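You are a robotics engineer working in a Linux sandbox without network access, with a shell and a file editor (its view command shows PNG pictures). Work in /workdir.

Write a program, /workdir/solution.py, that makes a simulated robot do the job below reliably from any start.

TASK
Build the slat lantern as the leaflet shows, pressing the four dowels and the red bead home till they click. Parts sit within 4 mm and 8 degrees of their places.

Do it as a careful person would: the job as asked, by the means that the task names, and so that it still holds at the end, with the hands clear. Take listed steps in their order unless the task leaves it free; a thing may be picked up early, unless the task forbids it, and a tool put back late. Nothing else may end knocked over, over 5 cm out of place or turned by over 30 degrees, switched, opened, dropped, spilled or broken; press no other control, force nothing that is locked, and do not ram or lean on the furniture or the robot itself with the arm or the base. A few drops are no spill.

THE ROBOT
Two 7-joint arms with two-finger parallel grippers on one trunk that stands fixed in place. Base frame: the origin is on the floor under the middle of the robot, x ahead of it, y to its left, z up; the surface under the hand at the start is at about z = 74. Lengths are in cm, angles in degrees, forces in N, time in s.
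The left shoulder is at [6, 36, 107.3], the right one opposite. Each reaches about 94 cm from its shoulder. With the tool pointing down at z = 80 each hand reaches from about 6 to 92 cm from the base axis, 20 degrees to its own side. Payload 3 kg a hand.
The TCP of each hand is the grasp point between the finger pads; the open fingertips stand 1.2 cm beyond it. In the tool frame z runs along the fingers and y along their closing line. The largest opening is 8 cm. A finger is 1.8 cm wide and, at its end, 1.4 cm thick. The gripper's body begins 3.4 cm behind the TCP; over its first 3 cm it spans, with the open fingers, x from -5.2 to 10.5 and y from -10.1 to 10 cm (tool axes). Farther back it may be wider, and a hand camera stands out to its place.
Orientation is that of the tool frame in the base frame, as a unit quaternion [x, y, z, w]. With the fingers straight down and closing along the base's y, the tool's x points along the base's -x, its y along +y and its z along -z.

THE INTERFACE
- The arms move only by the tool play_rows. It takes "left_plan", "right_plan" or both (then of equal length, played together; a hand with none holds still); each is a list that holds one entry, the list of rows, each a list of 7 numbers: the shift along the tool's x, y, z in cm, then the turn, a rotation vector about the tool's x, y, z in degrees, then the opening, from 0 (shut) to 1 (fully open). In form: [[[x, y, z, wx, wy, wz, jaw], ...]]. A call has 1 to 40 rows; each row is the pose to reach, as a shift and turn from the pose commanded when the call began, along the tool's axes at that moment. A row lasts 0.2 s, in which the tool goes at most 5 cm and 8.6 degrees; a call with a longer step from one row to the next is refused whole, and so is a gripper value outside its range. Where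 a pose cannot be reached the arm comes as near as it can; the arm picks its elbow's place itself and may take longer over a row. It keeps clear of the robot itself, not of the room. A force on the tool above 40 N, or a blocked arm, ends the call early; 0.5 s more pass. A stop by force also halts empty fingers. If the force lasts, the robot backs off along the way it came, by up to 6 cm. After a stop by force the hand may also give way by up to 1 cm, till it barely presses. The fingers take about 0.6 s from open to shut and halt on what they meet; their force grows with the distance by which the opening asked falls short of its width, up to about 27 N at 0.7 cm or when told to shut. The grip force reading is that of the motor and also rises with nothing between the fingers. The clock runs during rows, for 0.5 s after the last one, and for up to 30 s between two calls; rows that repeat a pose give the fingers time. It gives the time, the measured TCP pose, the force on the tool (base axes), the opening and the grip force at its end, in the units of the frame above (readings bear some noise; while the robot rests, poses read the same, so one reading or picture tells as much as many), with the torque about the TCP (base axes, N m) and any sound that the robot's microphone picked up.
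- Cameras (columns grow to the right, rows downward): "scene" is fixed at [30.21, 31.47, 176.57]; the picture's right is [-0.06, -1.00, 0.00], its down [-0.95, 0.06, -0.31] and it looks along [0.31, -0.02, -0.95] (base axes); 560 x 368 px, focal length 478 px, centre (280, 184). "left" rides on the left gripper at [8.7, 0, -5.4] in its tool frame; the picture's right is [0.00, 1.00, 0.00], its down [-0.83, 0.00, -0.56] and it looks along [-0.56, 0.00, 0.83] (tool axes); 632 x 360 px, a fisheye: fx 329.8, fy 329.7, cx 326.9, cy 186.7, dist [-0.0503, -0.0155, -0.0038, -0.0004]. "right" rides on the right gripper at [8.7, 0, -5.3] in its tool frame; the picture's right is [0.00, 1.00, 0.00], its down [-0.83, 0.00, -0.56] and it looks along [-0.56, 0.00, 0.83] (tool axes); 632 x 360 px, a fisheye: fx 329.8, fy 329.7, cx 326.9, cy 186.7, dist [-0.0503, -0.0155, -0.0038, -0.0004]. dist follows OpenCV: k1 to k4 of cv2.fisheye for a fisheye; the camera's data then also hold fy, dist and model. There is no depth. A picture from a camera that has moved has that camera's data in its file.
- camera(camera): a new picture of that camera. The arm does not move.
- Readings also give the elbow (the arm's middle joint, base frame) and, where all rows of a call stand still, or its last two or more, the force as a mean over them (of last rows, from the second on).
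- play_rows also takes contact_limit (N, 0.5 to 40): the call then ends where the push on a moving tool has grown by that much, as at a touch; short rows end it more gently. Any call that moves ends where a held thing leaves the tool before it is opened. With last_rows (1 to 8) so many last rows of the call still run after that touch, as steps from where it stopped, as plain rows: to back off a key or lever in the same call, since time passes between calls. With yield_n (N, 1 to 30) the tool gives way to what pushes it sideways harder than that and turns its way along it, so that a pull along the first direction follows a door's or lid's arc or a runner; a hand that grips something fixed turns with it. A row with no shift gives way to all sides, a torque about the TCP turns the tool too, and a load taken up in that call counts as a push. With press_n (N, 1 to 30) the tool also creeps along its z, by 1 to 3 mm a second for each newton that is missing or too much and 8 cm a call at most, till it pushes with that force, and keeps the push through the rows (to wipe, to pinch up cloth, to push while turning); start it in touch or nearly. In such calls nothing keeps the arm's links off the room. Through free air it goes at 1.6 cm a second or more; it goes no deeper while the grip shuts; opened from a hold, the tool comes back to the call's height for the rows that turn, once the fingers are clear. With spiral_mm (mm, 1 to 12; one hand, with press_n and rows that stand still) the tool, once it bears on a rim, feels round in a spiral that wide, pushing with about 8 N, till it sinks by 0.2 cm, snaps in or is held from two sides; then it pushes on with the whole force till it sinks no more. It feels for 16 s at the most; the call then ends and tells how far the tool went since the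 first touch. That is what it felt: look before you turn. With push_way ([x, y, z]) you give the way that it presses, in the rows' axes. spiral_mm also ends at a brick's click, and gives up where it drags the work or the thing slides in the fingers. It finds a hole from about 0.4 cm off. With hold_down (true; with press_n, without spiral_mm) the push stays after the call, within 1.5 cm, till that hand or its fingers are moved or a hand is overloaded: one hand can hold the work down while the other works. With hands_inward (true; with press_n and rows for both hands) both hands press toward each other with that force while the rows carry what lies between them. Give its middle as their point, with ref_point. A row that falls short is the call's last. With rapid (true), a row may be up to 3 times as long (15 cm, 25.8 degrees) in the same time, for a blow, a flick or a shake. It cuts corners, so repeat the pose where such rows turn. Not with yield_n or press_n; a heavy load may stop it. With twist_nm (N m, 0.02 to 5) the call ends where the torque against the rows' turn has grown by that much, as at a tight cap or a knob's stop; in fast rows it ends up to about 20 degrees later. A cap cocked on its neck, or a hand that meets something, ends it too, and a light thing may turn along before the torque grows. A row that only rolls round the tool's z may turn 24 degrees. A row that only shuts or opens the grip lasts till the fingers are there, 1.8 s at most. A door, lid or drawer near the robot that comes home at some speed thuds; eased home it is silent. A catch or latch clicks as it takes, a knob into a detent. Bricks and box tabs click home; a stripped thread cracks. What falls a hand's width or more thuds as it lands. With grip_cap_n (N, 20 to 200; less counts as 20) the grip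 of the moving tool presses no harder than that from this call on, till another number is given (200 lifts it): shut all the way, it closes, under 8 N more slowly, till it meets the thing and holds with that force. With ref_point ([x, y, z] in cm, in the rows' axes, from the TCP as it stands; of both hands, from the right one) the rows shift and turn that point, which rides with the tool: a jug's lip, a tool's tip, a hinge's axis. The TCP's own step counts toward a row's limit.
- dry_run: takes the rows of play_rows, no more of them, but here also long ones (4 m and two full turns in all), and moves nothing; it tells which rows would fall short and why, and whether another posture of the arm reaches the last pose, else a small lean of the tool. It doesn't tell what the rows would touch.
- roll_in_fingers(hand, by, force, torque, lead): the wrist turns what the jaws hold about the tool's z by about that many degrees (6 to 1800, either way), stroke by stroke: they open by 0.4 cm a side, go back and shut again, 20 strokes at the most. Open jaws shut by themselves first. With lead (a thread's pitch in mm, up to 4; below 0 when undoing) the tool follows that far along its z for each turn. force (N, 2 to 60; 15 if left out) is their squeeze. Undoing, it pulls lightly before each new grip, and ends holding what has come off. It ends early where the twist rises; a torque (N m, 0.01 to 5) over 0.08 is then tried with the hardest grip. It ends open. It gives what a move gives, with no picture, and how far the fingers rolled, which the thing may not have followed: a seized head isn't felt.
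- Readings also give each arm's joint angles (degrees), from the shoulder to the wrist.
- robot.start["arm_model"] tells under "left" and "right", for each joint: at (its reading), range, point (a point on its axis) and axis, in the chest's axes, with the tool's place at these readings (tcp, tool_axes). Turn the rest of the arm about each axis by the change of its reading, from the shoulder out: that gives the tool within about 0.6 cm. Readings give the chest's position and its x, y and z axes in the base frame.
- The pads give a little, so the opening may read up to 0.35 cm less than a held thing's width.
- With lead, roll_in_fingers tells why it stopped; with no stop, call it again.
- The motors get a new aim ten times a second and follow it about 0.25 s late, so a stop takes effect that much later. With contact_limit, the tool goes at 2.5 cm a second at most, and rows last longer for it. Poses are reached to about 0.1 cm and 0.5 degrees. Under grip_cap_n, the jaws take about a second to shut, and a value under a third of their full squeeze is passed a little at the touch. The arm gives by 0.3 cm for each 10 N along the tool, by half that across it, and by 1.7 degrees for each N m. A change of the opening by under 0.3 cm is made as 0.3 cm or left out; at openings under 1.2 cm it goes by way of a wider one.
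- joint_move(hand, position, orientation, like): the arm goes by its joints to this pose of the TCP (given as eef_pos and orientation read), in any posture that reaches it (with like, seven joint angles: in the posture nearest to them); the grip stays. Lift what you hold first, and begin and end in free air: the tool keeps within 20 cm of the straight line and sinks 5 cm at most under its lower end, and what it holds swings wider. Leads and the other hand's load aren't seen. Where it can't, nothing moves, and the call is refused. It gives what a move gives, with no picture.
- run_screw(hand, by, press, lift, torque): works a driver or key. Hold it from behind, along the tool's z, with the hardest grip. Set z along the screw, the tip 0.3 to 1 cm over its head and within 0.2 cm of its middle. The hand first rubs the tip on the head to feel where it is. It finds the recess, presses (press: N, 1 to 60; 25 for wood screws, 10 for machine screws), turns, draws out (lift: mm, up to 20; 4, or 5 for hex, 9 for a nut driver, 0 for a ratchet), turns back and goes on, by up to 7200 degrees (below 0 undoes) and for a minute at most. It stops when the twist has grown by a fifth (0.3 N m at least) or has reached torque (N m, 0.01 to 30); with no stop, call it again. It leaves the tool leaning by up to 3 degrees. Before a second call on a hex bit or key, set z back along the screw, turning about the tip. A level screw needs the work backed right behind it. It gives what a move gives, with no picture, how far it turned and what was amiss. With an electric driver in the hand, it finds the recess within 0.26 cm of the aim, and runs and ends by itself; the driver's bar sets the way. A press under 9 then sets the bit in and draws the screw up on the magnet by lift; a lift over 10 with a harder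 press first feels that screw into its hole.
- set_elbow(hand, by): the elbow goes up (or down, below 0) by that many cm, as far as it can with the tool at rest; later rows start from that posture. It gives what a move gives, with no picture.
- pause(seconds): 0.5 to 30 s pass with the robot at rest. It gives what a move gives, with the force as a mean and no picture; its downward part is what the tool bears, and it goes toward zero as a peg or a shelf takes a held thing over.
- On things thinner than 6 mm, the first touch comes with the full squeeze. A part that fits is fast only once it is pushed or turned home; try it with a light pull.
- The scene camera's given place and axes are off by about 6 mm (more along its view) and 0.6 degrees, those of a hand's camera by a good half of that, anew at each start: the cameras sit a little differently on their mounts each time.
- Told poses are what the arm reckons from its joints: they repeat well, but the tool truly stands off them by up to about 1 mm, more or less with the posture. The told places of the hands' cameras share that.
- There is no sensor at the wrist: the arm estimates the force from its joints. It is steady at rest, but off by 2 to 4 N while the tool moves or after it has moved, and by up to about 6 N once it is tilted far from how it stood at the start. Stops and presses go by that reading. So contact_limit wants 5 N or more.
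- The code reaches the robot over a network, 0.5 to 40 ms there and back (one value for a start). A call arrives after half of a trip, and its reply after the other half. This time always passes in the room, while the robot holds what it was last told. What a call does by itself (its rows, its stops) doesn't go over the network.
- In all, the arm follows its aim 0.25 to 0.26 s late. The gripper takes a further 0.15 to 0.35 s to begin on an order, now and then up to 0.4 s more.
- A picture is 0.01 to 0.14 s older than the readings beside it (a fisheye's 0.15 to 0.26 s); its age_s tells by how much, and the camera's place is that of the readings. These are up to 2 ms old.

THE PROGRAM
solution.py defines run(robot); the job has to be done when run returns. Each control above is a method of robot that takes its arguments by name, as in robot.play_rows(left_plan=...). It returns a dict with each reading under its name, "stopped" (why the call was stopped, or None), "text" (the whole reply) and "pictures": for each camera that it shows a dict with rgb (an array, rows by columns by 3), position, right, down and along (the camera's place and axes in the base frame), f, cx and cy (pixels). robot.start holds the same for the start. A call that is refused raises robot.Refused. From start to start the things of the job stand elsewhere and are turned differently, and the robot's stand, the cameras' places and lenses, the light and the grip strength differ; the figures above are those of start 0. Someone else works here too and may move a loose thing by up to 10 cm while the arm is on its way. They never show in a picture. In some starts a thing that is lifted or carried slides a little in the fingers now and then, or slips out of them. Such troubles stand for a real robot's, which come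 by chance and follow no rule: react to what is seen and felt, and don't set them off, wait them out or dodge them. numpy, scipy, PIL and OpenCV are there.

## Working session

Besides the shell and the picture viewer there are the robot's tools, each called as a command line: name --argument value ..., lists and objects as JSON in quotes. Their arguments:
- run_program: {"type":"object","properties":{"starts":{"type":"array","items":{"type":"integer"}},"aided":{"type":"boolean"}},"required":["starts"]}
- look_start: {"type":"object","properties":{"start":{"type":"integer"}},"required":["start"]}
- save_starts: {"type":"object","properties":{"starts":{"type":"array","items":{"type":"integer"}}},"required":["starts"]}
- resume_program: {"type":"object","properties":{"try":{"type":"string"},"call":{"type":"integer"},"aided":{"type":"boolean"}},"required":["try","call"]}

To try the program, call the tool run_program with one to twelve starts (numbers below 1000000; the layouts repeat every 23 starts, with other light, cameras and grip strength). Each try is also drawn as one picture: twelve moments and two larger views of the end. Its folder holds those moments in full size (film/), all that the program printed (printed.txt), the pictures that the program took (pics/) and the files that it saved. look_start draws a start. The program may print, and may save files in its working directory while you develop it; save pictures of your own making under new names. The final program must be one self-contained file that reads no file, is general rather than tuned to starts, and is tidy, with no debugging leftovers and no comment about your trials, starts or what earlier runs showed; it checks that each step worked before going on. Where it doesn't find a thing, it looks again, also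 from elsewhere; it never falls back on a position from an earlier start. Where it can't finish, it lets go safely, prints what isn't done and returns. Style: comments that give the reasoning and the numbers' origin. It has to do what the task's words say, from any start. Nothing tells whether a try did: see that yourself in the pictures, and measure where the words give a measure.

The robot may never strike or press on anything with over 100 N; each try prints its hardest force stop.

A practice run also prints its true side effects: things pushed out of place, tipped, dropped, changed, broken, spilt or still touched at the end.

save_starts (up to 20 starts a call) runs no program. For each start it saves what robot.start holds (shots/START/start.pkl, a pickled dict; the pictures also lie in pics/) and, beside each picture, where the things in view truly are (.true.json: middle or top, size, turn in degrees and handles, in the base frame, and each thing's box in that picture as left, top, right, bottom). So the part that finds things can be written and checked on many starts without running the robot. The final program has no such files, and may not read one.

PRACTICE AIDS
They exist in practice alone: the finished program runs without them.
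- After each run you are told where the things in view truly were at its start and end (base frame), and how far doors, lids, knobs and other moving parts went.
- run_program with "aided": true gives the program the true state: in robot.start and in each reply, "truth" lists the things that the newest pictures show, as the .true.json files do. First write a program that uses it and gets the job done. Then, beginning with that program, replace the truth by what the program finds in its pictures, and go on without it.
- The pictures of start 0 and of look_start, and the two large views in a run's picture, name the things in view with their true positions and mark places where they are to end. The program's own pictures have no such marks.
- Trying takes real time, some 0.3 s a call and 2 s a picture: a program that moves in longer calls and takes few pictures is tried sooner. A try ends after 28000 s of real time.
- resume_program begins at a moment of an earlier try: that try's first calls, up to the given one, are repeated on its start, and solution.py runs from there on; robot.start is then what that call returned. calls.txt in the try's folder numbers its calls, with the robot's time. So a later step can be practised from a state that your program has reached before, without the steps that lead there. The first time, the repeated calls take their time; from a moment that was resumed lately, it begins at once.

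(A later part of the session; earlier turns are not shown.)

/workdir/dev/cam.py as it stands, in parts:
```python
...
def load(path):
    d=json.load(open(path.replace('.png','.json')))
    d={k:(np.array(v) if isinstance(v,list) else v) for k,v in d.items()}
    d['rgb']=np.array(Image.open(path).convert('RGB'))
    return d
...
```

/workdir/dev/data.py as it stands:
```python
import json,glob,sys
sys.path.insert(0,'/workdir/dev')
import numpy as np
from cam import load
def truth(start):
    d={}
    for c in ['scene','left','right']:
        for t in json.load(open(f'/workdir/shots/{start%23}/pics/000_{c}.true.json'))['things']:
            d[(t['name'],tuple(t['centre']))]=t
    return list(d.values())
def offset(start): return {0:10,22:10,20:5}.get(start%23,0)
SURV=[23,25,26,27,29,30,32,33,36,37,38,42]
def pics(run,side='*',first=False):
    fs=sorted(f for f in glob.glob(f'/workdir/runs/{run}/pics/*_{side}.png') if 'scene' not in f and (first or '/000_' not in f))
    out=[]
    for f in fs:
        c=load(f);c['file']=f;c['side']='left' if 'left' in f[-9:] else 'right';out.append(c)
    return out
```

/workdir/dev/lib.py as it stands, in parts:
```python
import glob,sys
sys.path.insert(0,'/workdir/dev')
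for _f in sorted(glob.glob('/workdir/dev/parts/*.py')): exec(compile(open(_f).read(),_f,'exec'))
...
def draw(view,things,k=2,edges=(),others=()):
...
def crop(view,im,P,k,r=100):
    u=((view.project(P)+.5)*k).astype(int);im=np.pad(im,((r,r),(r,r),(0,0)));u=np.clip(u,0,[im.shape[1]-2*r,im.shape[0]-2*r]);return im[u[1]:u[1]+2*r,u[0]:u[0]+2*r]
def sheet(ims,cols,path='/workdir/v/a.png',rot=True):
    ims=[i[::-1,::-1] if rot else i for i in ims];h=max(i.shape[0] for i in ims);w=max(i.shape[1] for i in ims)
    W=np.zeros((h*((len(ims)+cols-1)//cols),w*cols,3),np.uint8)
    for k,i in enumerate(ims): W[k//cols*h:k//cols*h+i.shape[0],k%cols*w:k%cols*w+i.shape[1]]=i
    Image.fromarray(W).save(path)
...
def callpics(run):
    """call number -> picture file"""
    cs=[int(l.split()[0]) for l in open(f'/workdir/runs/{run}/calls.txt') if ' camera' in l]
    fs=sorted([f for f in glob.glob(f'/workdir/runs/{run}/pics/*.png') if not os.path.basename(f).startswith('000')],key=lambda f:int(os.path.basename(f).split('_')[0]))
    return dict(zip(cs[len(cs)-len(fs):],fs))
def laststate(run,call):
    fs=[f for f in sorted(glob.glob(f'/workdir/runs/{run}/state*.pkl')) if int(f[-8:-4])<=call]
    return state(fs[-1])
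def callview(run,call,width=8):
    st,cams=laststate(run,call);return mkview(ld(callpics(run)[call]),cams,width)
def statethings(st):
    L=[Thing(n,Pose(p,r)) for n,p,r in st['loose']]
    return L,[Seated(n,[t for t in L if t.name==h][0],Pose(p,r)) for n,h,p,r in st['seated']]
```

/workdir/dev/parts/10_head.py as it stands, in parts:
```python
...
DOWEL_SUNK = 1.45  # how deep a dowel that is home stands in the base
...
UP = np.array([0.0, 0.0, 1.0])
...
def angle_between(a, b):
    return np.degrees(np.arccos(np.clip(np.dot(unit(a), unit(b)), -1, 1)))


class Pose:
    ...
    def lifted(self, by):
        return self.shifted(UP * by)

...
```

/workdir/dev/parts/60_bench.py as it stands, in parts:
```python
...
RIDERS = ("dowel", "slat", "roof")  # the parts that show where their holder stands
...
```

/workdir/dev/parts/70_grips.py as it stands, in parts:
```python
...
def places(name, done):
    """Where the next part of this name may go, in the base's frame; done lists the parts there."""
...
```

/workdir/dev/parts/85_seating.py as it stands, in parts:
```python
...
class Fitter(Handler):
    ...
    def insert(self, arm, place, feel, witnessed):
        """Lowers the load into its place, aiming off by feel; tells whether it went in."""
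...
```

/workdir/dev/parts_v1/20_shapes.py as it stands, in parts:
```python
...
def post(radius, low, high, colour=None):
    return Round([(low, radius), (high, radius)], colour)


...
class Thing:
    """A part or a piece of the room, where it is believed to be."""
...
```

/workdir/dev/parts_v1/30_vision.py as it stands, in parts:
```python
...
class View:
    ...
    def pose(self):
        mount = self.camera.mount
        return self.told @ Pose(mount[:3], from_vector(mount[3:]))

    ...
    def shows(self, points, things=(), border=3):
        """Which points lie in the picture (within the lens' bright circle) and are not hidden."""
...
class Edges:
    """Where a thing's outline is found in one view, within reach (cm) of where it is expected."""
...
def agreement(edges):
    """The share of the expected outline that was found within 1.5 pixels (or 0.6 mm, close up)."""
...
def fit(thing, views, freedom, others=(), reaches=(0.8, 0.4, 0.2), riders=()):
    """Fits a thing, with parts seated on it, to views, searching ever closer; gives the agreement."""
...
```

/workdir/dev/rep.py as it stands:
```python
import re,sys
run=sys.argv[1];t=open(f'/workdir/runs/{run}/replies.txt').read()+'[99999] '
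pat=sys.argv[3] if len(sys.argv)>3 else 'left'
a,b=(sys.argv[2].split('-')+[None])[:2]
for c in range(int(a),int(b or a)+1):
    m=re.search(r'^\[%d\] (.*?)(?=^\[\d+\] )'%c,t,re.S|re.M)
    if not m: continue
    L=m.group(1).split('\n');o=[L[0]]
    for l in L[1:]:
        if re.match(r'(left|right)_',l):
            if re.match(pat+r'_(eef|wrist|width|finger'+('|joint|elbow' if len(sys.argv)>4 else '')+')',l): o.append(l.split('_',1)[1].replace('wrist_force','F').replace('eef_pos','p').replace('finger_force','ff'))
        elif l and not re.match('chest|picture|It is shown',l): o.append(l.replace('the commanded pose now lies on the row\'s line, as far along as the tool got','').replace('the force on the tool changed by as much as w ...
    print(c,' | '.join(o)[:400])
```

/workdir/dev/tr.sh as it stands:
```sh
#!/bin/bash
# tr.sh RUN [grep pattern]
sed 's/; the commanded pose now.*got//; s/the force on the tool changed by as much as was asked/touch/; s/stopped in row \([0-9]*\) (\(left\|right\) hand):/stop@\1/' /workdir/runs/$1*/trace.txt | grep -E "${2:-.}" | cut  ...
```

View /workdir/v/a.png

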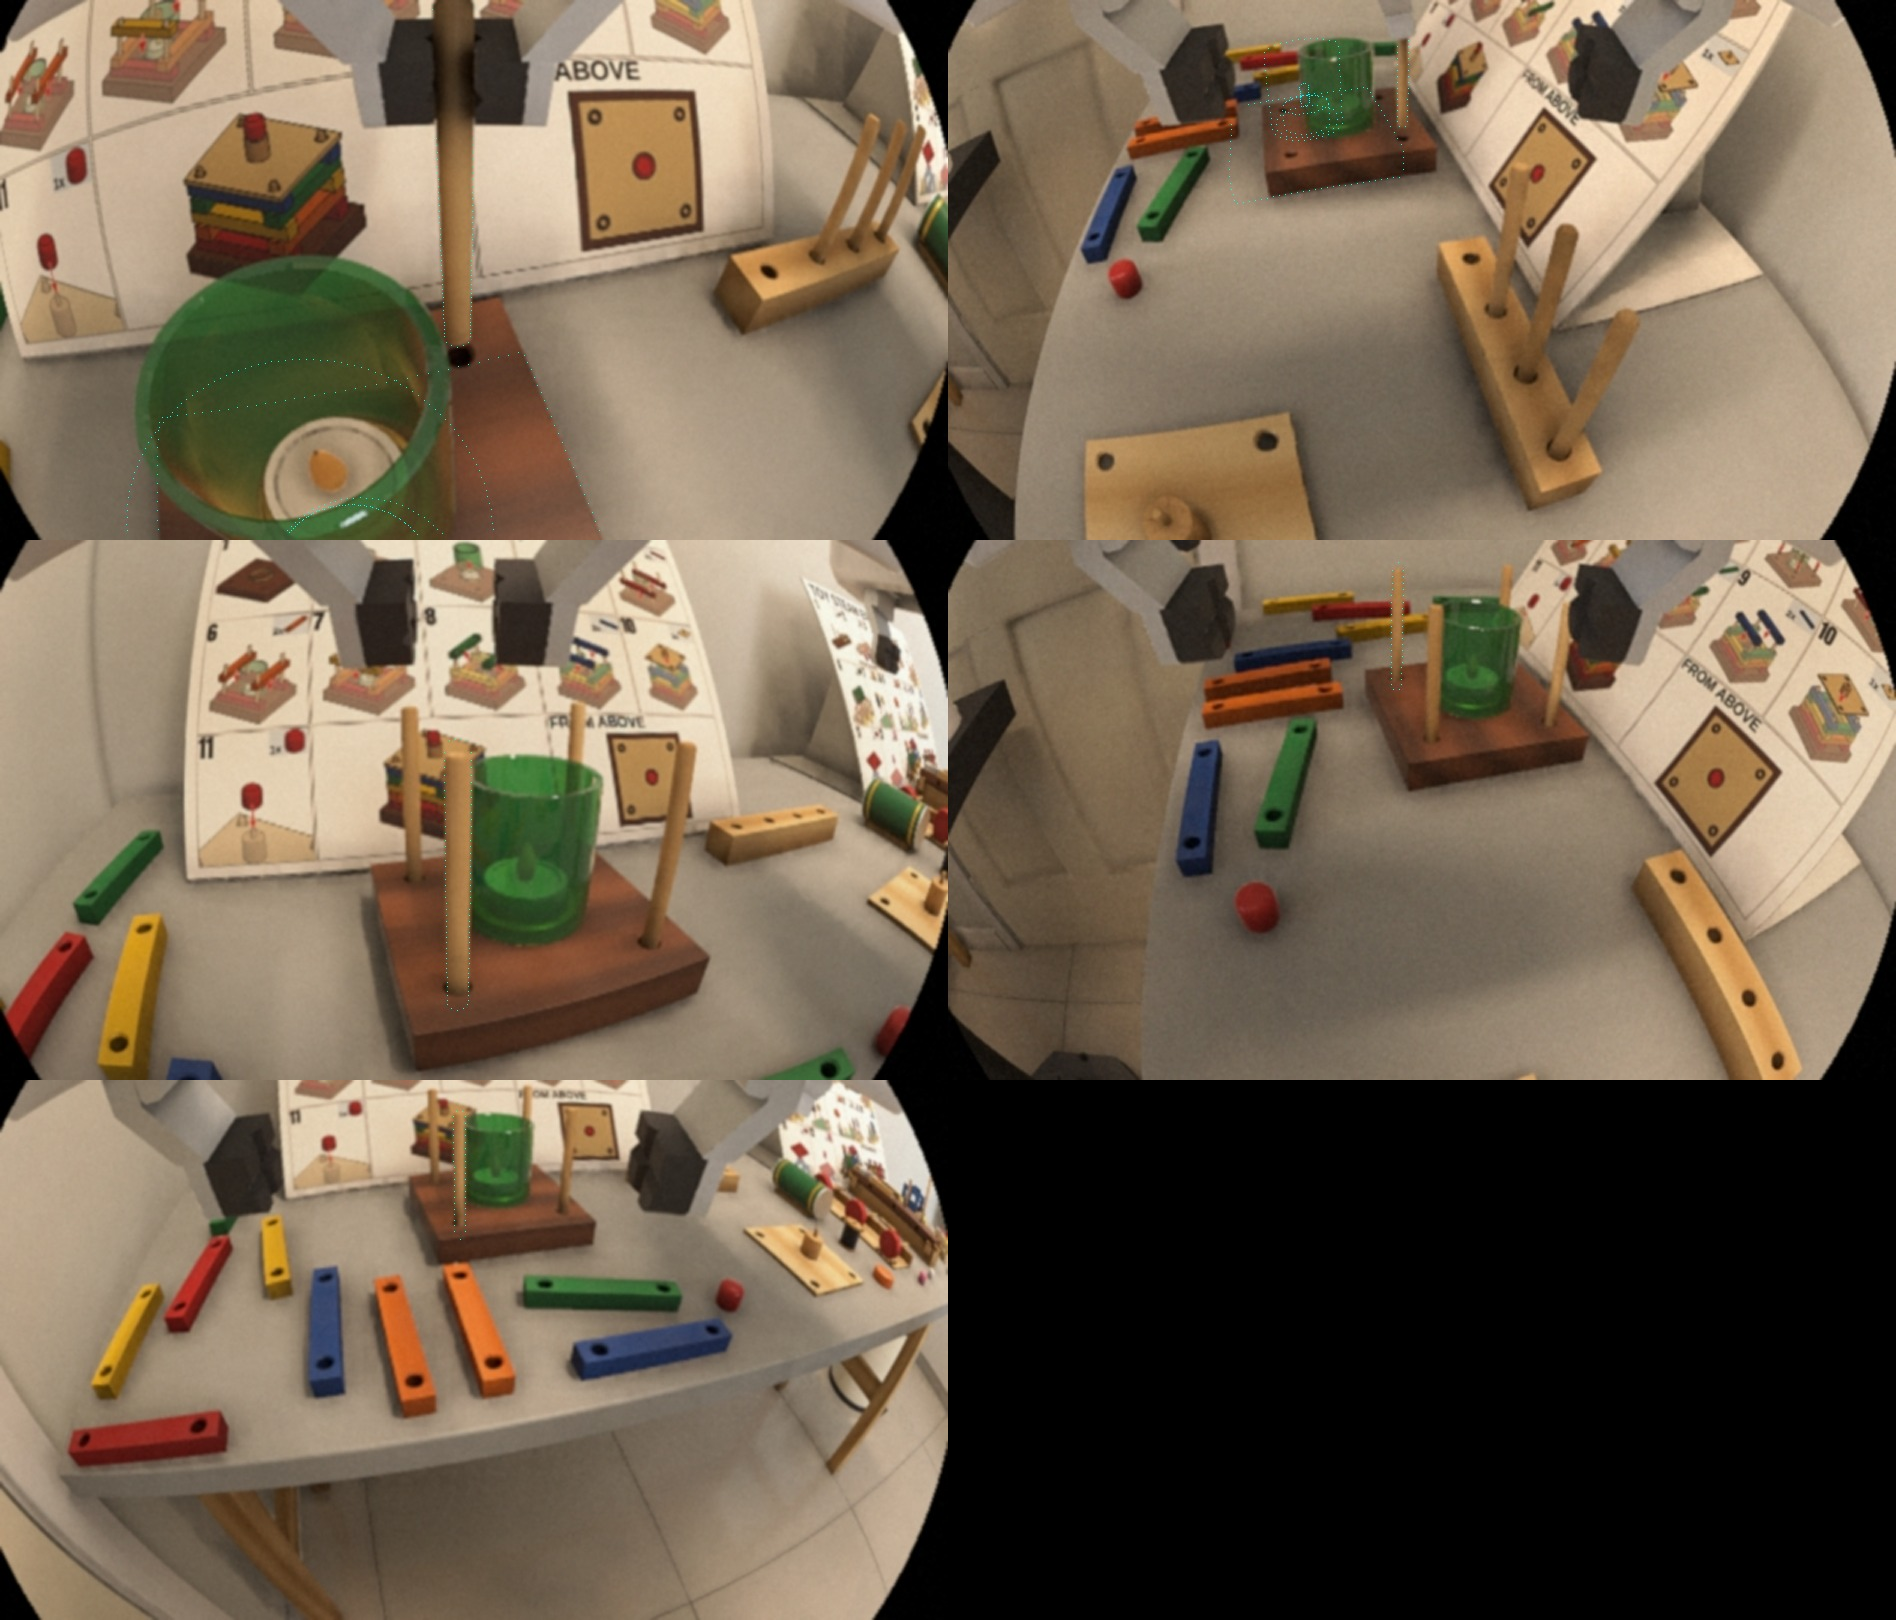

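```bash
cd /workdir && for s in 14 15 16 5 9; do echo "--- $s"; dev/tr.sh 020_start$s . 190 | grep -B7 TROUBLE | head -$([ $s = 14 ] && echo 18 || echo 8); done; grep -h "sits" runs/020_start{9,5,15,16}/trace.txt | awk '{print $3,$4,$5}' | grep -v roof | sed 's/\[.*//' | tr '\n' ';'
```

```text
--- 14
[39] lower stop@8 touch [ 0.03 -0.04  0.17] [ 0.7 -0.3  1.3] 3.46
[42] refit base 0.82 [-0.13  0.03  0.  ] 0.08
[42] sits tea light 0.98 [-0.05  0.05  0.  ] (0.05,0.05,2.40 r[  -0.   -0. -105.]) top [0.05 0.05 5.9 ]
[42] ===== shade : shift blue slat left [75.69 25.21 74.  ] 0 -1 3.30 (60.90,-0.70,74.00 r[  0.   0. 180.])
[45] travel left 2 None [76.67 25.11 82.02] [ 9.5 47.5 -0.8 85.   0.6 47.6  5.9] [ 34.52  31.4  122.61]
[46] refit blue slat 1.00 [-0.04  0.02  0.  ] -0.07
[47] down stop@16 touch [ 0.11 -0.03  1.21] [-0.6  0.   2.5] [ 8.9 53.2 -0.3 83.5  0.9 42.7  5. ]
[48] TROUBLE the fingers met something on their way to the blue slat
--
[70] ===== shade : shift blue slat left [70.15 23.04 74.  ] 4 -4.70 3.30 (60.90,-0.70,74.00 r[0. 0. 0.])
[74] travel left 2 None [64.97 23.27 82.06] [ 17.   30.1  -4.5 118.5   3.   27.3   8.6] [ 28.22  29.92 130.51]
[75] refit blue slat 0.96 [ 0.   -0.02  0.  ] -0.04
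[76] down None [ 0.02 -0.03  0.  ] [-0.7  0.   0.5] [ 16.2  39.3  -3.6 115.    3.6  21.6   8.3]
[77] gripped blue slat 1.77 [-0.6 -0.2 -0.2] (-4.58,0.00,1.90 r[   0.3 -175.8   -0.1])
[78] lifted None 1.77 [-0.4 -0.2 -0.6]
[79] travel left 14 stop@9 the held thing left the tool; the commanded pose is now the measured one [63.2  17.38 82.5 ] [ 22.8  29.5  -4.5 118.6   2.2  28.4  15.6] [ 27.2   27.82 130.79]
[79] TROUBLE the left hand was stopped on its way (stop@9 the held thing left the tool; the commanded pose is now the measured one)
--
--- 15
[383] refit bead 0.73 [ 0.16 -0.03  0.  ] 0.00
[384] down None [-0.06 -0.02 -0.01] [ 1.1 -0.8  0.4] [ 15.5  38.5   6.3 115.1  -8.4  27.    5.7]
[385] gripped bead 1.97 [ 1.2 -0.6  0.6] (-0.05,0.00,1.64 r[  0.  179.9  -0.2])
[386] lifted None 1.97 [ 0.7 -0.8  0.1]
[387] travel left 13 None [74.62 13.82 89.99] [13.7 41.3  5.3 83.4 -4.  55.5  6.7] [ 32.11  28.79 125.58]
[389] travel right 2 None [69.19 -9.56 90.99] [ 22.9  30.8  -2.2 101.9  19.1  40.8 -69. ] [ 27.51 -27.19 130.21]
[390] refit base 0.44 [-0.01 -0.01  0.  ] 0.11
[390] TROUBLE the base isn't where it was
--- 16
[191] eased [-0.14  0.03 -0.07] [ 0.8 -0.8 -2.5]
[194] refit base 0.75 [-0.05  0.07  0.  ] -0.11
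[195] register 0.86 [ 0.09 -0.18 -0.14 -0.21 -0.02  0.09]
[195] sits dowel 0.79 [-0.04  0.02 -0.08] (4.36,4.38,0.87 r[   0.7    0.2 -120. ]) top [ 4.29  4.29 11.07]
[195] ===== red slat : build red slat left [62.02 42.58 74.  ] 0 0 3.30 (0.00,-4.30,2.40 r[0. 0. 0.])
[198] posture [  0.8  21.4   8.5 136.4 -18.4 -12.7   6.8] [  7.1   -0.91 -14.92   0.29 -39.3   -0.08  36.12] [ 25.09  34.51 133.7 ]
[200] travel left 3 stop@7 the arm was blocked; the commanded pose is now the measured one [62.14 42.57 87.72] [-27.6  20.7  20.9 124.  -12.   37.1  -2.9] [ 23.6   41.91 134.1 ]
[200] TROUBLE the left hand was stopped on its way (stop@7 the arm was blocked; the commanded pose is now the measured one)
--- 5
[155] press None False [ 0.04 -0.    0.27] [-0.07  0.09  0.06] [ 2.4  1.2 14.1] 0.70
[156] press None True [-0.    0.03  0.08] [-0.18  0.1   0.02] [ 2.7  0.4 14.2] 0.70
[157] eased [-0.06  0.07  0.1 ] [ 3.4  0.  -1.4]
[160] refit base 0.77 [-0.   -0.04  0.  ] 0.05
[161] register 0.83 [ 0.08 -0.09  0.17 -0.14 -0.05 -0.1 ]
[161] sits dowel 0.84 [-0.03  0.02 -0.02] (4.34,4.32,0.93 r[   0.1   -0.4 -105. ]) top [ 4.29  4.35 11.13]
[161] ===== red slat : build red slat left [61.37 42.59 74.  ] 0 0 2.60 (0.00,-4.30,2.40 r[  0.   0. 180.])
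[163] TROUBLE there is no free way for the left hand
--- 9
[332] load green slat 1.00 (-0.00,0.02,-0.03 r[-0.3  0.3  0. ])
[332] in (-0.11,0.07,2.07 r[-0.1  0.1 -0.5]) 0.11
[335] refit base 0.78 [ 0.01 -0.02  0.  ] -0.24
[335] sits green slat 0.98 [ 0.1  -0.   -0.07] (4.29,-0.10,6.83 r[ 0.  0. 90.]) top [ 4.29 -0.1   8.33]
[335] ===== blue slat : build blue slat left [61.6  32.47 74.  ] 0 0 3.30 (-0.00,-4.30,8.40 r[  0.   0. 180.])
[338] travel left 2 None [61.6  32.56 81.94] [ 12.7  25.9  -8.6 125.3   7.2  29.4   0.2] [ 26.9   32.59 132.2 ]
[339] refit blue slat 0.14 [-1.02 -0.1   0.  ] -3.02
[339] TROUBLE the blue slat isn't where it was
tea light 0.94;shade 0.63 ;dowel 0.79 ;dowel 0.73 ;dowel 0.76 ;dowel 0.86 ;red slat 0.96;red slat 0.99;orange slat 0.82;orange slat 0.79;yellow slat 1.00;yellow slat 1.00;green slat 0.95;green slat 0.98;blue slat 0.87;blue slat 0.92;tea light 0.95;shade 0.68 ;dowel 0.81 ;dowel 0.86 ;dowel 0.80 ;dowel 0.84 ;red slat 1.00;red slat 1.00;orange slat 0.88;orange slat 0.89;yellow slat 0.99;yellow slat 0.84;green slat 0.98;green slat 0.99;blue slat 0.95;blue slat 0.96;tea light 0.96;shade 0.57 ;dowel 0.80 ;dowel 0.78 ;dowel 0.65 ;dowel 0.82 ;red slat 0.92;red slat 0.89;orange slat 0.78;orange slat 0.79;yellow slat 0.98;yellow slat 1.00;green slat 0.94;green slat 0.95;blue slat 0.84;blue slat 0.96;tea light 0.96;shade 0.76 ;dowel 0.85 ;dowel 0.75 ;dowel 0.68 ;dowel 0.79 ;red slat 0.97;red slat 0.96;orange slat 0.87;orange slat 0.75;yellow slat 1.00;yellow slat 0.99;green slat 0.94;green slat 0.97;blue slat 0.94;blue slat 0.94;
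```

```bash
cd /workdir/runs && python3 - <<'EOF'
import cv2,numpy as np,glob
a=[cv2.imread(glob.glob(p)[0])[:,:948] for p in ('020_start14/s0046*','020_start14/s0075*','020_start9/s0339*','020_start15/s0390*')]
cv2.imwrite('/workdir/v/a.png',np.vstack([np.hstack(a[:2]),np.hstack(a[2:])]))
EOF
cd /workdir; dev/tr.sh 020_start14 . 190 | grep -E "gone|missing|again"|head -5; dev/tr.sh 020_start9 . 190 | grep -E "gone|missing|again"|head -3; python3 dev/rep.py 020_start16 196-200 left j | cut -c1-250;  python3 dev/rep.py 020_start14 47-48 left j | cut -c1-250
```

```text
[70] gone blue slat [75.65 25.23 74.  ] 0.00
[70] missing ['blue slat'] [('blue slat', array([70.15, 23.04, 74.  ]))]
[103] missing ['blue slat'] []
[310] missing ['blue slat'] []
[361] gone blue slat [61.82 32.42 74.  ] 0.16
[361] missing ['blue slat'] [('blue slat', array([71.01, 32.39, 74.  ]))]
[466] missing [] []
196 play_rows {} | time_s: 373.3 | p: [64.41, 21.84, 89.51] | F: [-0.4, 0.2, -1.8] | width: 1.62 | ff: 0.1 | joint angles: [0.8, 21.5, 8.5, 136.3, -18.5, -12.6, 6.8] | elbow: [25.09, 34.51, 133.7] | right joints allow a turn about the tool's z of: [1
197 play_rows {} | time_s: 375.0 | p: [64.41, 21.84, 89.51] | F: [-0.5, 0.2, -1.9] | width: 3.31 | ff: 0.1 | joint angles: [0.8, 21.5, 8.5, 136.3, -18.5, -12.6, 6.8] | elbow: [25.09, 34.51, 133.7] | left joints allow a turn about the tool's z of: [29
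198 joint_move {'hand': 'left', 'position': [64.41, 21.84, 89.51], 'like': [-6.30266334880156, 22.306395283552472, 23.416810138359047, 136.10658369839135, 20.900750251952743, -12.618850819058586, -29.318754619477442], 'orientation': [0.16792797434519
199 play_rows {} | time_s: 378.9 | p: [62.1, 42.59, 89.52] | F: [0.5, -1.1, -0.1] | width: 3.31 | ff: 0.2 | joint angles: [-34.3, 19.5, 27.7, 123.7, -13.9, 39.7, -1.6] | elbow: [22.62, 42.58, 134.7] | left joints allow a turn about the tool's z of: [
200 play_rows {'contact_limit': 10.0} | time_s: 381.5 | p: [62.14, 42.57, 87.72] | F: [-1.2, 0.4, -0.2] | width: 3.31 | ff: 0.0 | joint angles: [-27.6, 20.7, 20.9, 124.0, -12.0, 37.1, -2.9] | elbow: [23.6, 41.91, 134.1] | left joints allow a turn abo
47 play_rows {'contact_limit': 10.0} | time_s: 118.0 | p: [76.76, 25.15, 76.71] | F: [-0.6, 0.0, 2.5] | width: 3.25 | ff: 0.0 | joint angles: [8.9, 53.2, -0.3, 83.5, 0.9, 42.7, 5.0] | elbow: [35.9, 31.38, 119.61] | left joints allow a turn about the 
48 play_rows {} | time_s: 119.3 | p: [76.57, 25.13, 81.97] | F: [-0.6, 0.0, 1.0] | width: 3.25 | ff: 0.1 | joint angles: [9.4, 47.4, -0.8, 85.2, 0.5, 47.7, 5.9] | elbow: [34.51, 31.4, 122.6] | left joints allow a turn about the tool's z of: [240.0, -
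```

View /workdir/v/a.png

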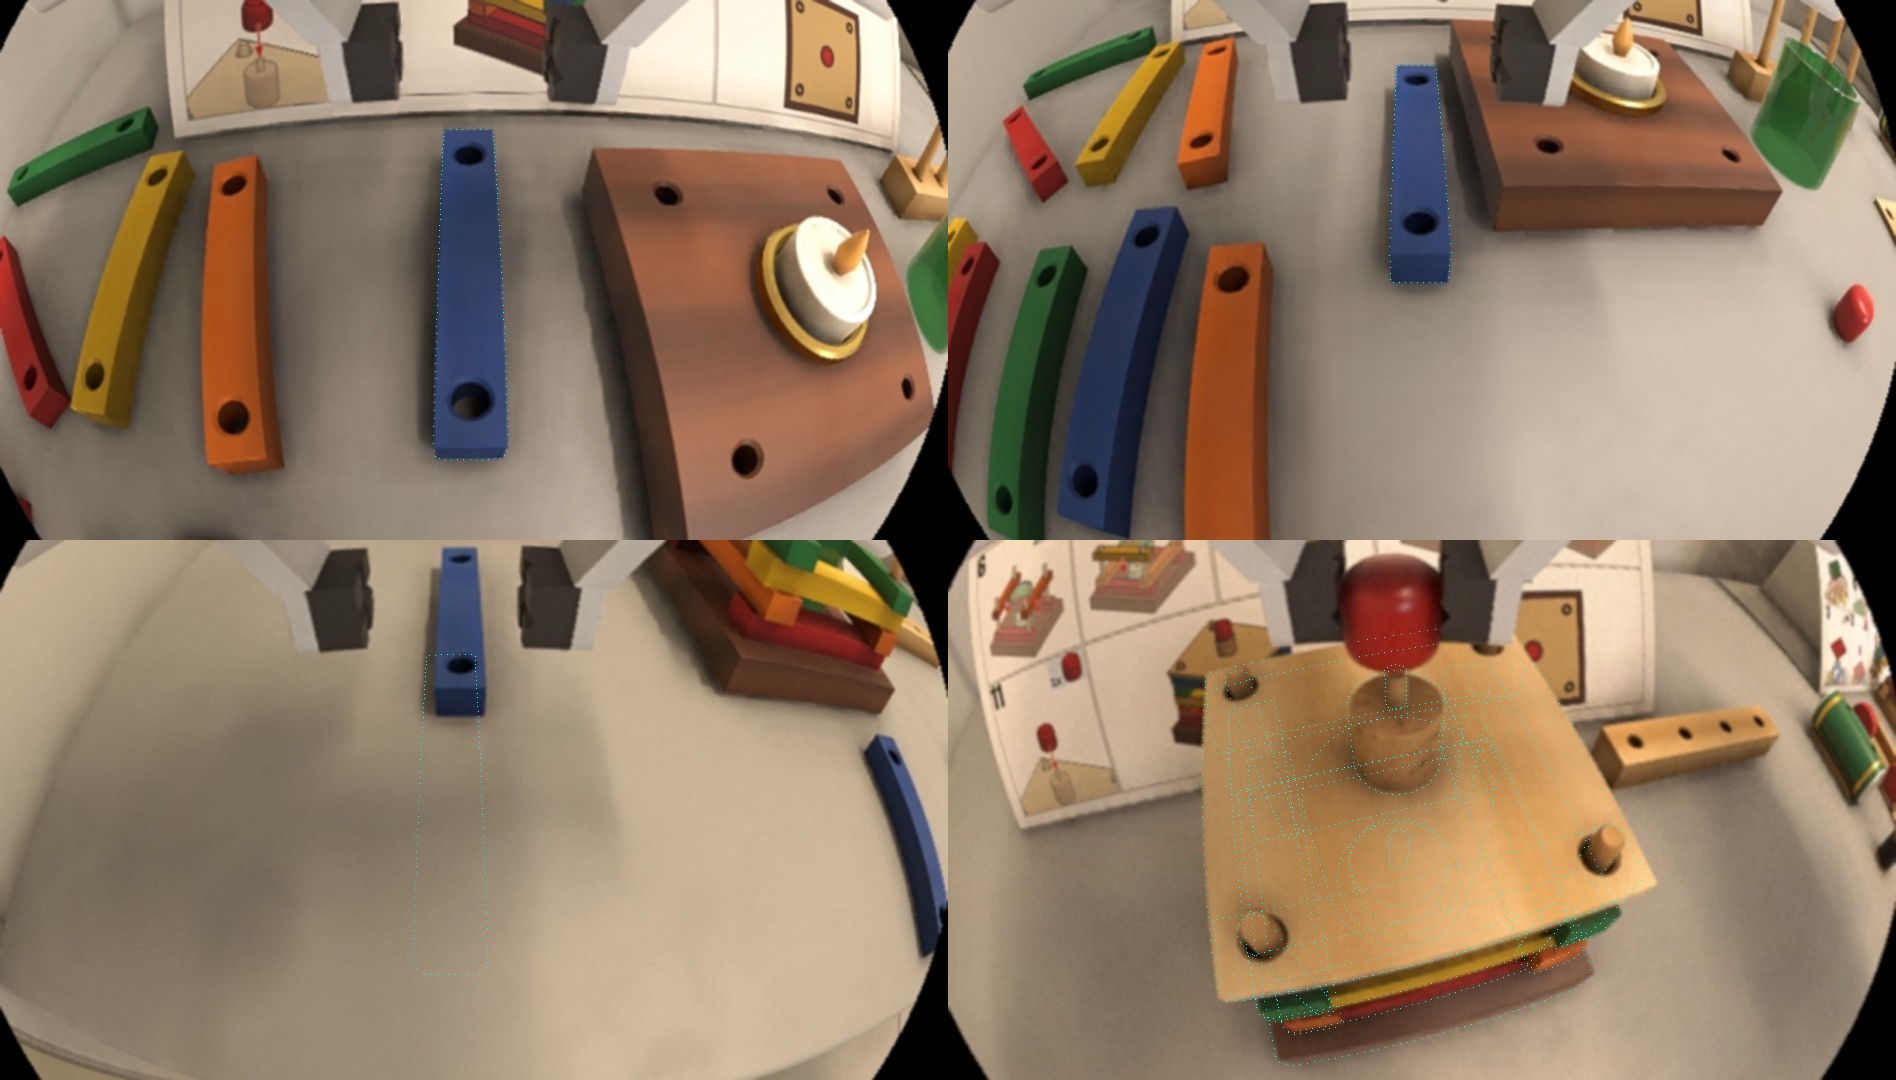

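```bash
cd /workdir && grep -h posture runs/020*/trace.txt | cut -c1-150; grep -A22 "^\[198\]" runs/020_start16/replies.txt | grep -v right_ | cut -c1-420 | head -14; python3 -c "
import pickle;s=pickle.load(open('shots/16/start.pkl','rb'));print(s['arm_model']['left']['range'])"
```

```text
[235] posture [ 15.2  21.4   0.8 136.5   2.2 -13.1  -0.5] [  3.63  -0.17  -6.95   0.73 -16.64   0.07  15.39] [ 24.5   30.9  133.69]
[251] posture [  6.9  44.2  13.2  77.8 -10.1  58.6 -67.1] [ 0.02 -0.   -0.03 -0.05  0.09  0.12 -0.05] [ 33.41  30.8  124.39]
[179] posture [ 20.1  23.9  -5.6 132.4  -7.  -12.2   9.8] [  3.33  -0.05  -7.75   0.42 -22.65   0.01  20.95] [ 25.4   29.81 132.9 ]
[195] posture [ 12.1  48.7   7.4  69.   -6.4  62.  -68.5] [-0.56 -0.07  0.72 -0.03 -0.34  0.11  0.29] [ 34.3   28.81 122.02]
[220] posture [ 15.1  28.5 -12.5 120.2  10.8  32.4   0. ] [-1.99 -0.15  1.89 -0.07 -2.02 -0.07  1.65] [ 27.88  31.9  131.21]
[280] posture [  1.9  52.4  24.   66.  -20.7  66.  -62.2] [ 0.01  0.07  0.05 -0.29 -0.03  0.39 -0.1 ] [ 35.5   31.68 120.6 ]
[291] posture [ 33.   35.3 -37.2 120.1   8.6  32.2  87.9] [-0.26  0.05  0.16 -0.2   0.09  0.16 -0.17] [ 28.51  27.3  129.28]
[437] posture [19.7 26.9  7.8 96.6 -4.5 56.8 59. ] [ 0.64 -0.04 -0.74  0.07  0.37 -0.04 -0.19] [ 25.91 -27.72 131.81]
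[198] posture [  0.8  21.4   8.5 136.4 -18.4 -12.7   6.8] [  7.1   -0.91 -14.92   0.29 -39.3   -0.08  36.12] [ 25.09  34.51 133.7 ]
[201] posture [ -6.9  19.2   0.3 124.3  -0.1  36.2 -11.1] [ 0.41 -0.11 -0.41  0.06  0.24 -0.19 -0.17] [ 24.11  38.19 134.4 ]
[251] posture [ 16.1  45.8 -25.6  93.9  15.1  43.9  74.9] [-0.66 -0.32  0.85  0.09 -0.82 -0.11  0.42] [ 33.7   31.69 124.  ]
[321] posture [  7.4  22.7  -4.8 129.7   3.6  27.5 -11. ] [-0.41 -0.07  0.3   0.18 -0.63 -0.32  0.61] [ 25.69  34.12 133.3 ]
[442] posture [ -8.8  29.4  30.4 102.  -18.2  53.6  29.4] [-0.54  0.04  0.63 -0.02 -0.56  0.17  0.54] [ 28.09  35.22 131.3 ]
[454] posture [18.4 26.9  9.3 96.6 -4.9 56.7 59. ] [ 0.3  -0.12 -0.3   0.15  0.29 -0.18 -0.19] [ 26.   -27.9  131.79]
[458] posture [ -9.7   3.1   9.9 131.   -0.8  46.    0.7] [-10.84   0.13  10.82  -0.01  -0.81   0.02   0.63] [ 15.92  36.21 138.41]
[293] posture [20.9 26.6  6.4 96.8 -3.6 56.7 58.5] [ 0.3  -0.11 -0.42  0.1   0.18 -0.11 -0.2 ] [ 25.7  -27.5  131.88]
[164] posture [ -0.8  20.5  14.2 138.4  -0.3 -13.   -7.7] [ 1.01 -0.1  -3.22  0.12 -9.85 -0.14  8.81] [ 24.6   34.2  134.11]
[167] posture [ -3.8   2.5   4.1 131.4  -0.4  46.2   0.8] [-5.96 -0.03  5.92 -0.   -0.34  0.01  0.24] [ 15.6  36.  138.5]
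[312] posture [  6.3  42.4  13.5  80.8 -10.4  58.2 -71.4] [-0.32  0.06  0.46  0.06 -0.26  0.01  0.14] [ 32.9  31.1 125.2]
[323] posture [ 14.3  27.4 -22.5 124.3  19.3  31.2  65.8] [-0.23 -0.13  0.25  0.02 -0.09 -0.02  0.02] [ 27.39  33.81 131.79]
[44] posture [ 25.1  47.9 -10.4  79.7   9.6  55.9  -1.4] [-0.92 -0.23  1.18  0.28 -0.94 -0.38  0.48] [ 32.8   25.1  122.49]
[216] posture [ 24.   48.7 -31.9  93.5  10.8  43.7  84.3] [-0.13  0.02  0.17 -0.02 -0.06 -0.06  0.  ] [ 33.71  28.51 122.91]
[276] posture [ 10.5  48.    8.5  70.2  -7.6  62.6 -68.3] [-1.56  0.21  2.4  -0.05 -1.95  0.14  0.96] [ 34.21  29.49 122.39]
[307] posture [ 28.1  42.  -10.2  81.2   8.5  57.2  19.1] [-0.65 -0.05  0.76  0.02 -0.53 -0.11  0.31] [ 30.6   24.5  125.39]
[531] posture [ 16.2  25.6   2.1 103.1  -1.5  51.1  19. ] [ 0.06 -0.05 -0.19  0.02  0.09 -0.01 -0.05] [ 26.2   29.8  132.19]
[198] joint_move {'hand': 'left', 'position': [64.41, 21.84, 89.51], 'like': [-6.30266334880156, 22.306395283552472, 23.416810138359047, 136.10658369839135, 20.900750251952743, -12.618850819058586, -29.318754619477442], 'orientation': [0.16792797434519638, 0.9385974280365441, -0.05197770634494173, 0.29687266893168646]}
time_s: 376.8
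left_eef_pos: [64.37, 21.86, 89.51]
left_orientation: [0.167, 0.939, -0.052, 0.297]
left_wrist_force: [1.5, -0.2, -1.0]
left_ft_torque: [0.01, 0.12, -0.02]
left_width: 3.31
left_finger_force: 0.0
left_joint angles: [0.8, 21.4, 8.5, 136.4, -18.4, -12.7, 6.8]
left_elbow: [25.09, 34.51, 133.7]
chest position: [0.0, 0.0, 107.31]
chest axes: [[1.0, 0.0, 0.0001], [0.0, 1.0, 0.0], [-0.0001, 0.0, 1.0]]
[199] play_rows {}
time_s: 378.9
[[-164.0, 164.0], [-99.0, 99.0], [-164.0, 164.0], [6.0, 174.0], [-164.0, 164.0], [-33.0, 179.0], [-209.0, 119.0]]
```

```bash
cd /workdir && cat > /tmp/h.py <<'EOF'
import sys,re; sys.path.insert(0,'/workdir/dev')
from lib import *
ims=[]
for run,calls in (('020_start2',(35,92,228,255)),('020_start14',(46,75)),('020_start9',(35,)),('020_start16',(35,))):
    cp=callpics(run)
    for c in calls:
        c=min(cp,key=lambda k:abs(k-c))
        st,cams=laststate(run,c);L,S=statethings(st);b=[t for t in L if t.name=='base'][0]
        v=callview(run,c,2)
        if c!=92: fit(b,[v],(.3,.3,0,0,0,2),L+S)
        for p in places('dowel',[]):
            h=b.pose@p.lifted(DOWEL_SUNK)
            if v.shows(h.pos[None],[t for t in S if t.name!='tea light'],10)[0]:
                t=Thing('hole',h,[post(0.45,-0.16,-0.15,'red'),])
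                ims.append(crop(v,draw(v,[t],6),h.pos,6,90))
                cv2.putText(ims[-1],'%d'%angle_between(v.pose.pos-h.pos,UP),(5,20),0,.6,(255,255,255))
sheet(ims[:27],9,rot=False)
EOF
python3 /tmp/h.py
```

```text
(no output)
```

View /workdir/v/a.png

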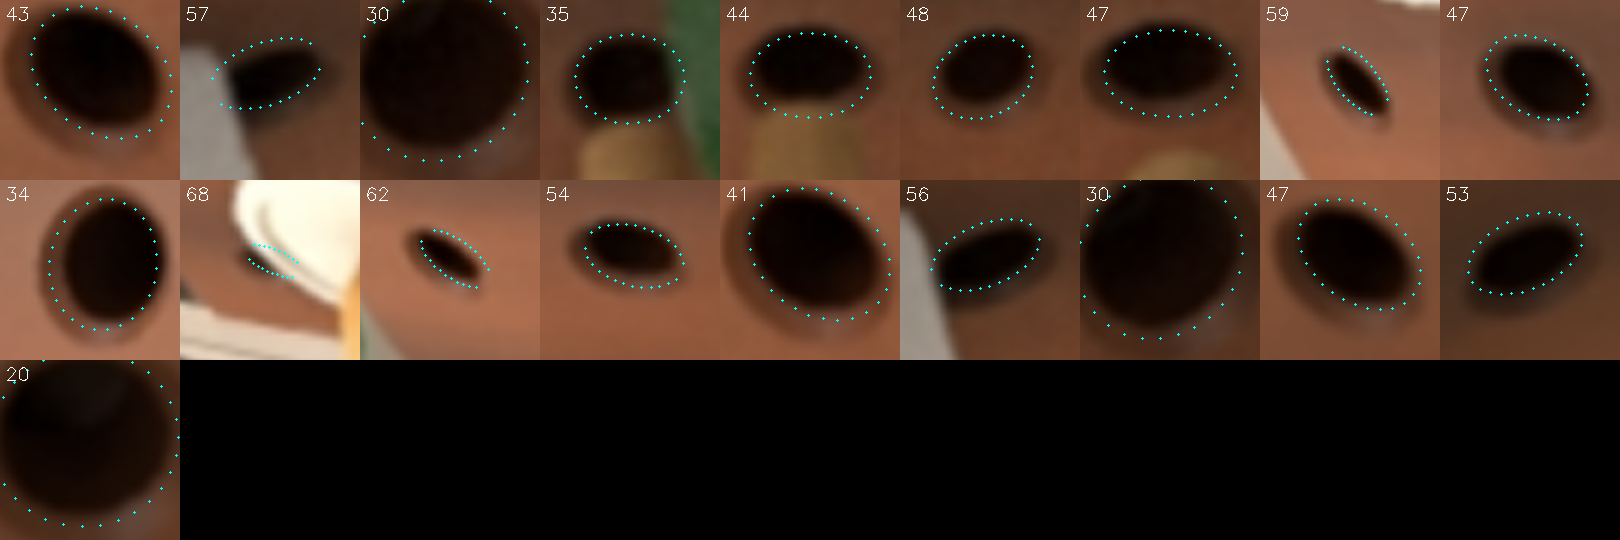

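```bash
cd /workdir && cat > /tmp/h.py <<'EOF'
import sys,re; sys.path.insert(0,'/workdir/dev')
from lib import *
ims=[]
for run,c in (('020_start15',390),('020_start9',421)):
    st,cams=laststate(run,c);L,S=statethings(st);b=[t for t in L if t.name=='base'][0]
    v=callview(run,c,2)
    R=[t for t in S if t.kind in RIDERS]
    print(fit(b,[v],(.3,.3,0,0,0,2),L+S,riders=R))
    E=[Edges(t,v,0.2,L+S) for t in [b]+R]
    print([(e.thing.name,e.expected,len(e.points),round(agreement([e]),2)) for e in E])
    ims.append(draw(v,[b]+R,2,E,L+S)[:,200:1100])
sheet(ims,2)
EOF
python3 /tmp/h.py
```

```text
0.431266846361186
[('base', 50, 13, np.float64(0.22)), ('dowel', 0, 0, np.float64(0.0)), ('dowel', 7, 1, np.float64(0.08)), ('dowel', 10, 2, np.float64(0.17)), ('dowel', 10, 1, np.float64(0.0)), ('red slat', 0, 0, np.float64(0.0)), ('red slat', 25, 24, np.float64(0.24)), ('orange slat', 12, 9, np.float64(0.33)), ('orange slat', 11, 9, np.float64(0.08)), ('yellow slat', 0, 0, np.float64(0.0)), ('yellow slat', 31, 29, np.float64(0.94)), ('green slat', 15, 10, np.float64(0.67)), ('green slat', 13, 12, np.float64(0.92)), ('blue slat', 0, 0, np.float64(0.0)), ('blue slat', 52, 0, np.float64(0.0)), ('roof', 135, 88, np.float64(0.62))]
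0.5130890052356021
[('base', 34, 29, np.float64(0.76)), ('dowel', 1, 0, np.float64(0.0)), ('dowel', 9, 0, np.float64(0.0)), ('dowel', 10, 1, np.float64(0.08)), ('dowel', 11, 2, np.float64(0.0)), ('red slat', 0, 0, np.float64(0.0)), ('red slat', 26, 25, np.float64(0.96)), ('orange slat', 12, 10, np.float64(0.58)), ('orange slat', 11, 8, np.float64(0.67)), ('yellow slat', 0, 0, np.float64(0.0)), ('yellow slat', 42, 31, np.float64(0.71)), ('green slat', 15, 10, np.float64(0.67)), ('green slat', 14, 9, np.float64(0.0)), ('blue slat', 0, 0, np.float64(0.0)), ('blue slat', 55, 2, np.float64(0.0)), ('roof', 142, 93, np.float64(0.63))]
```

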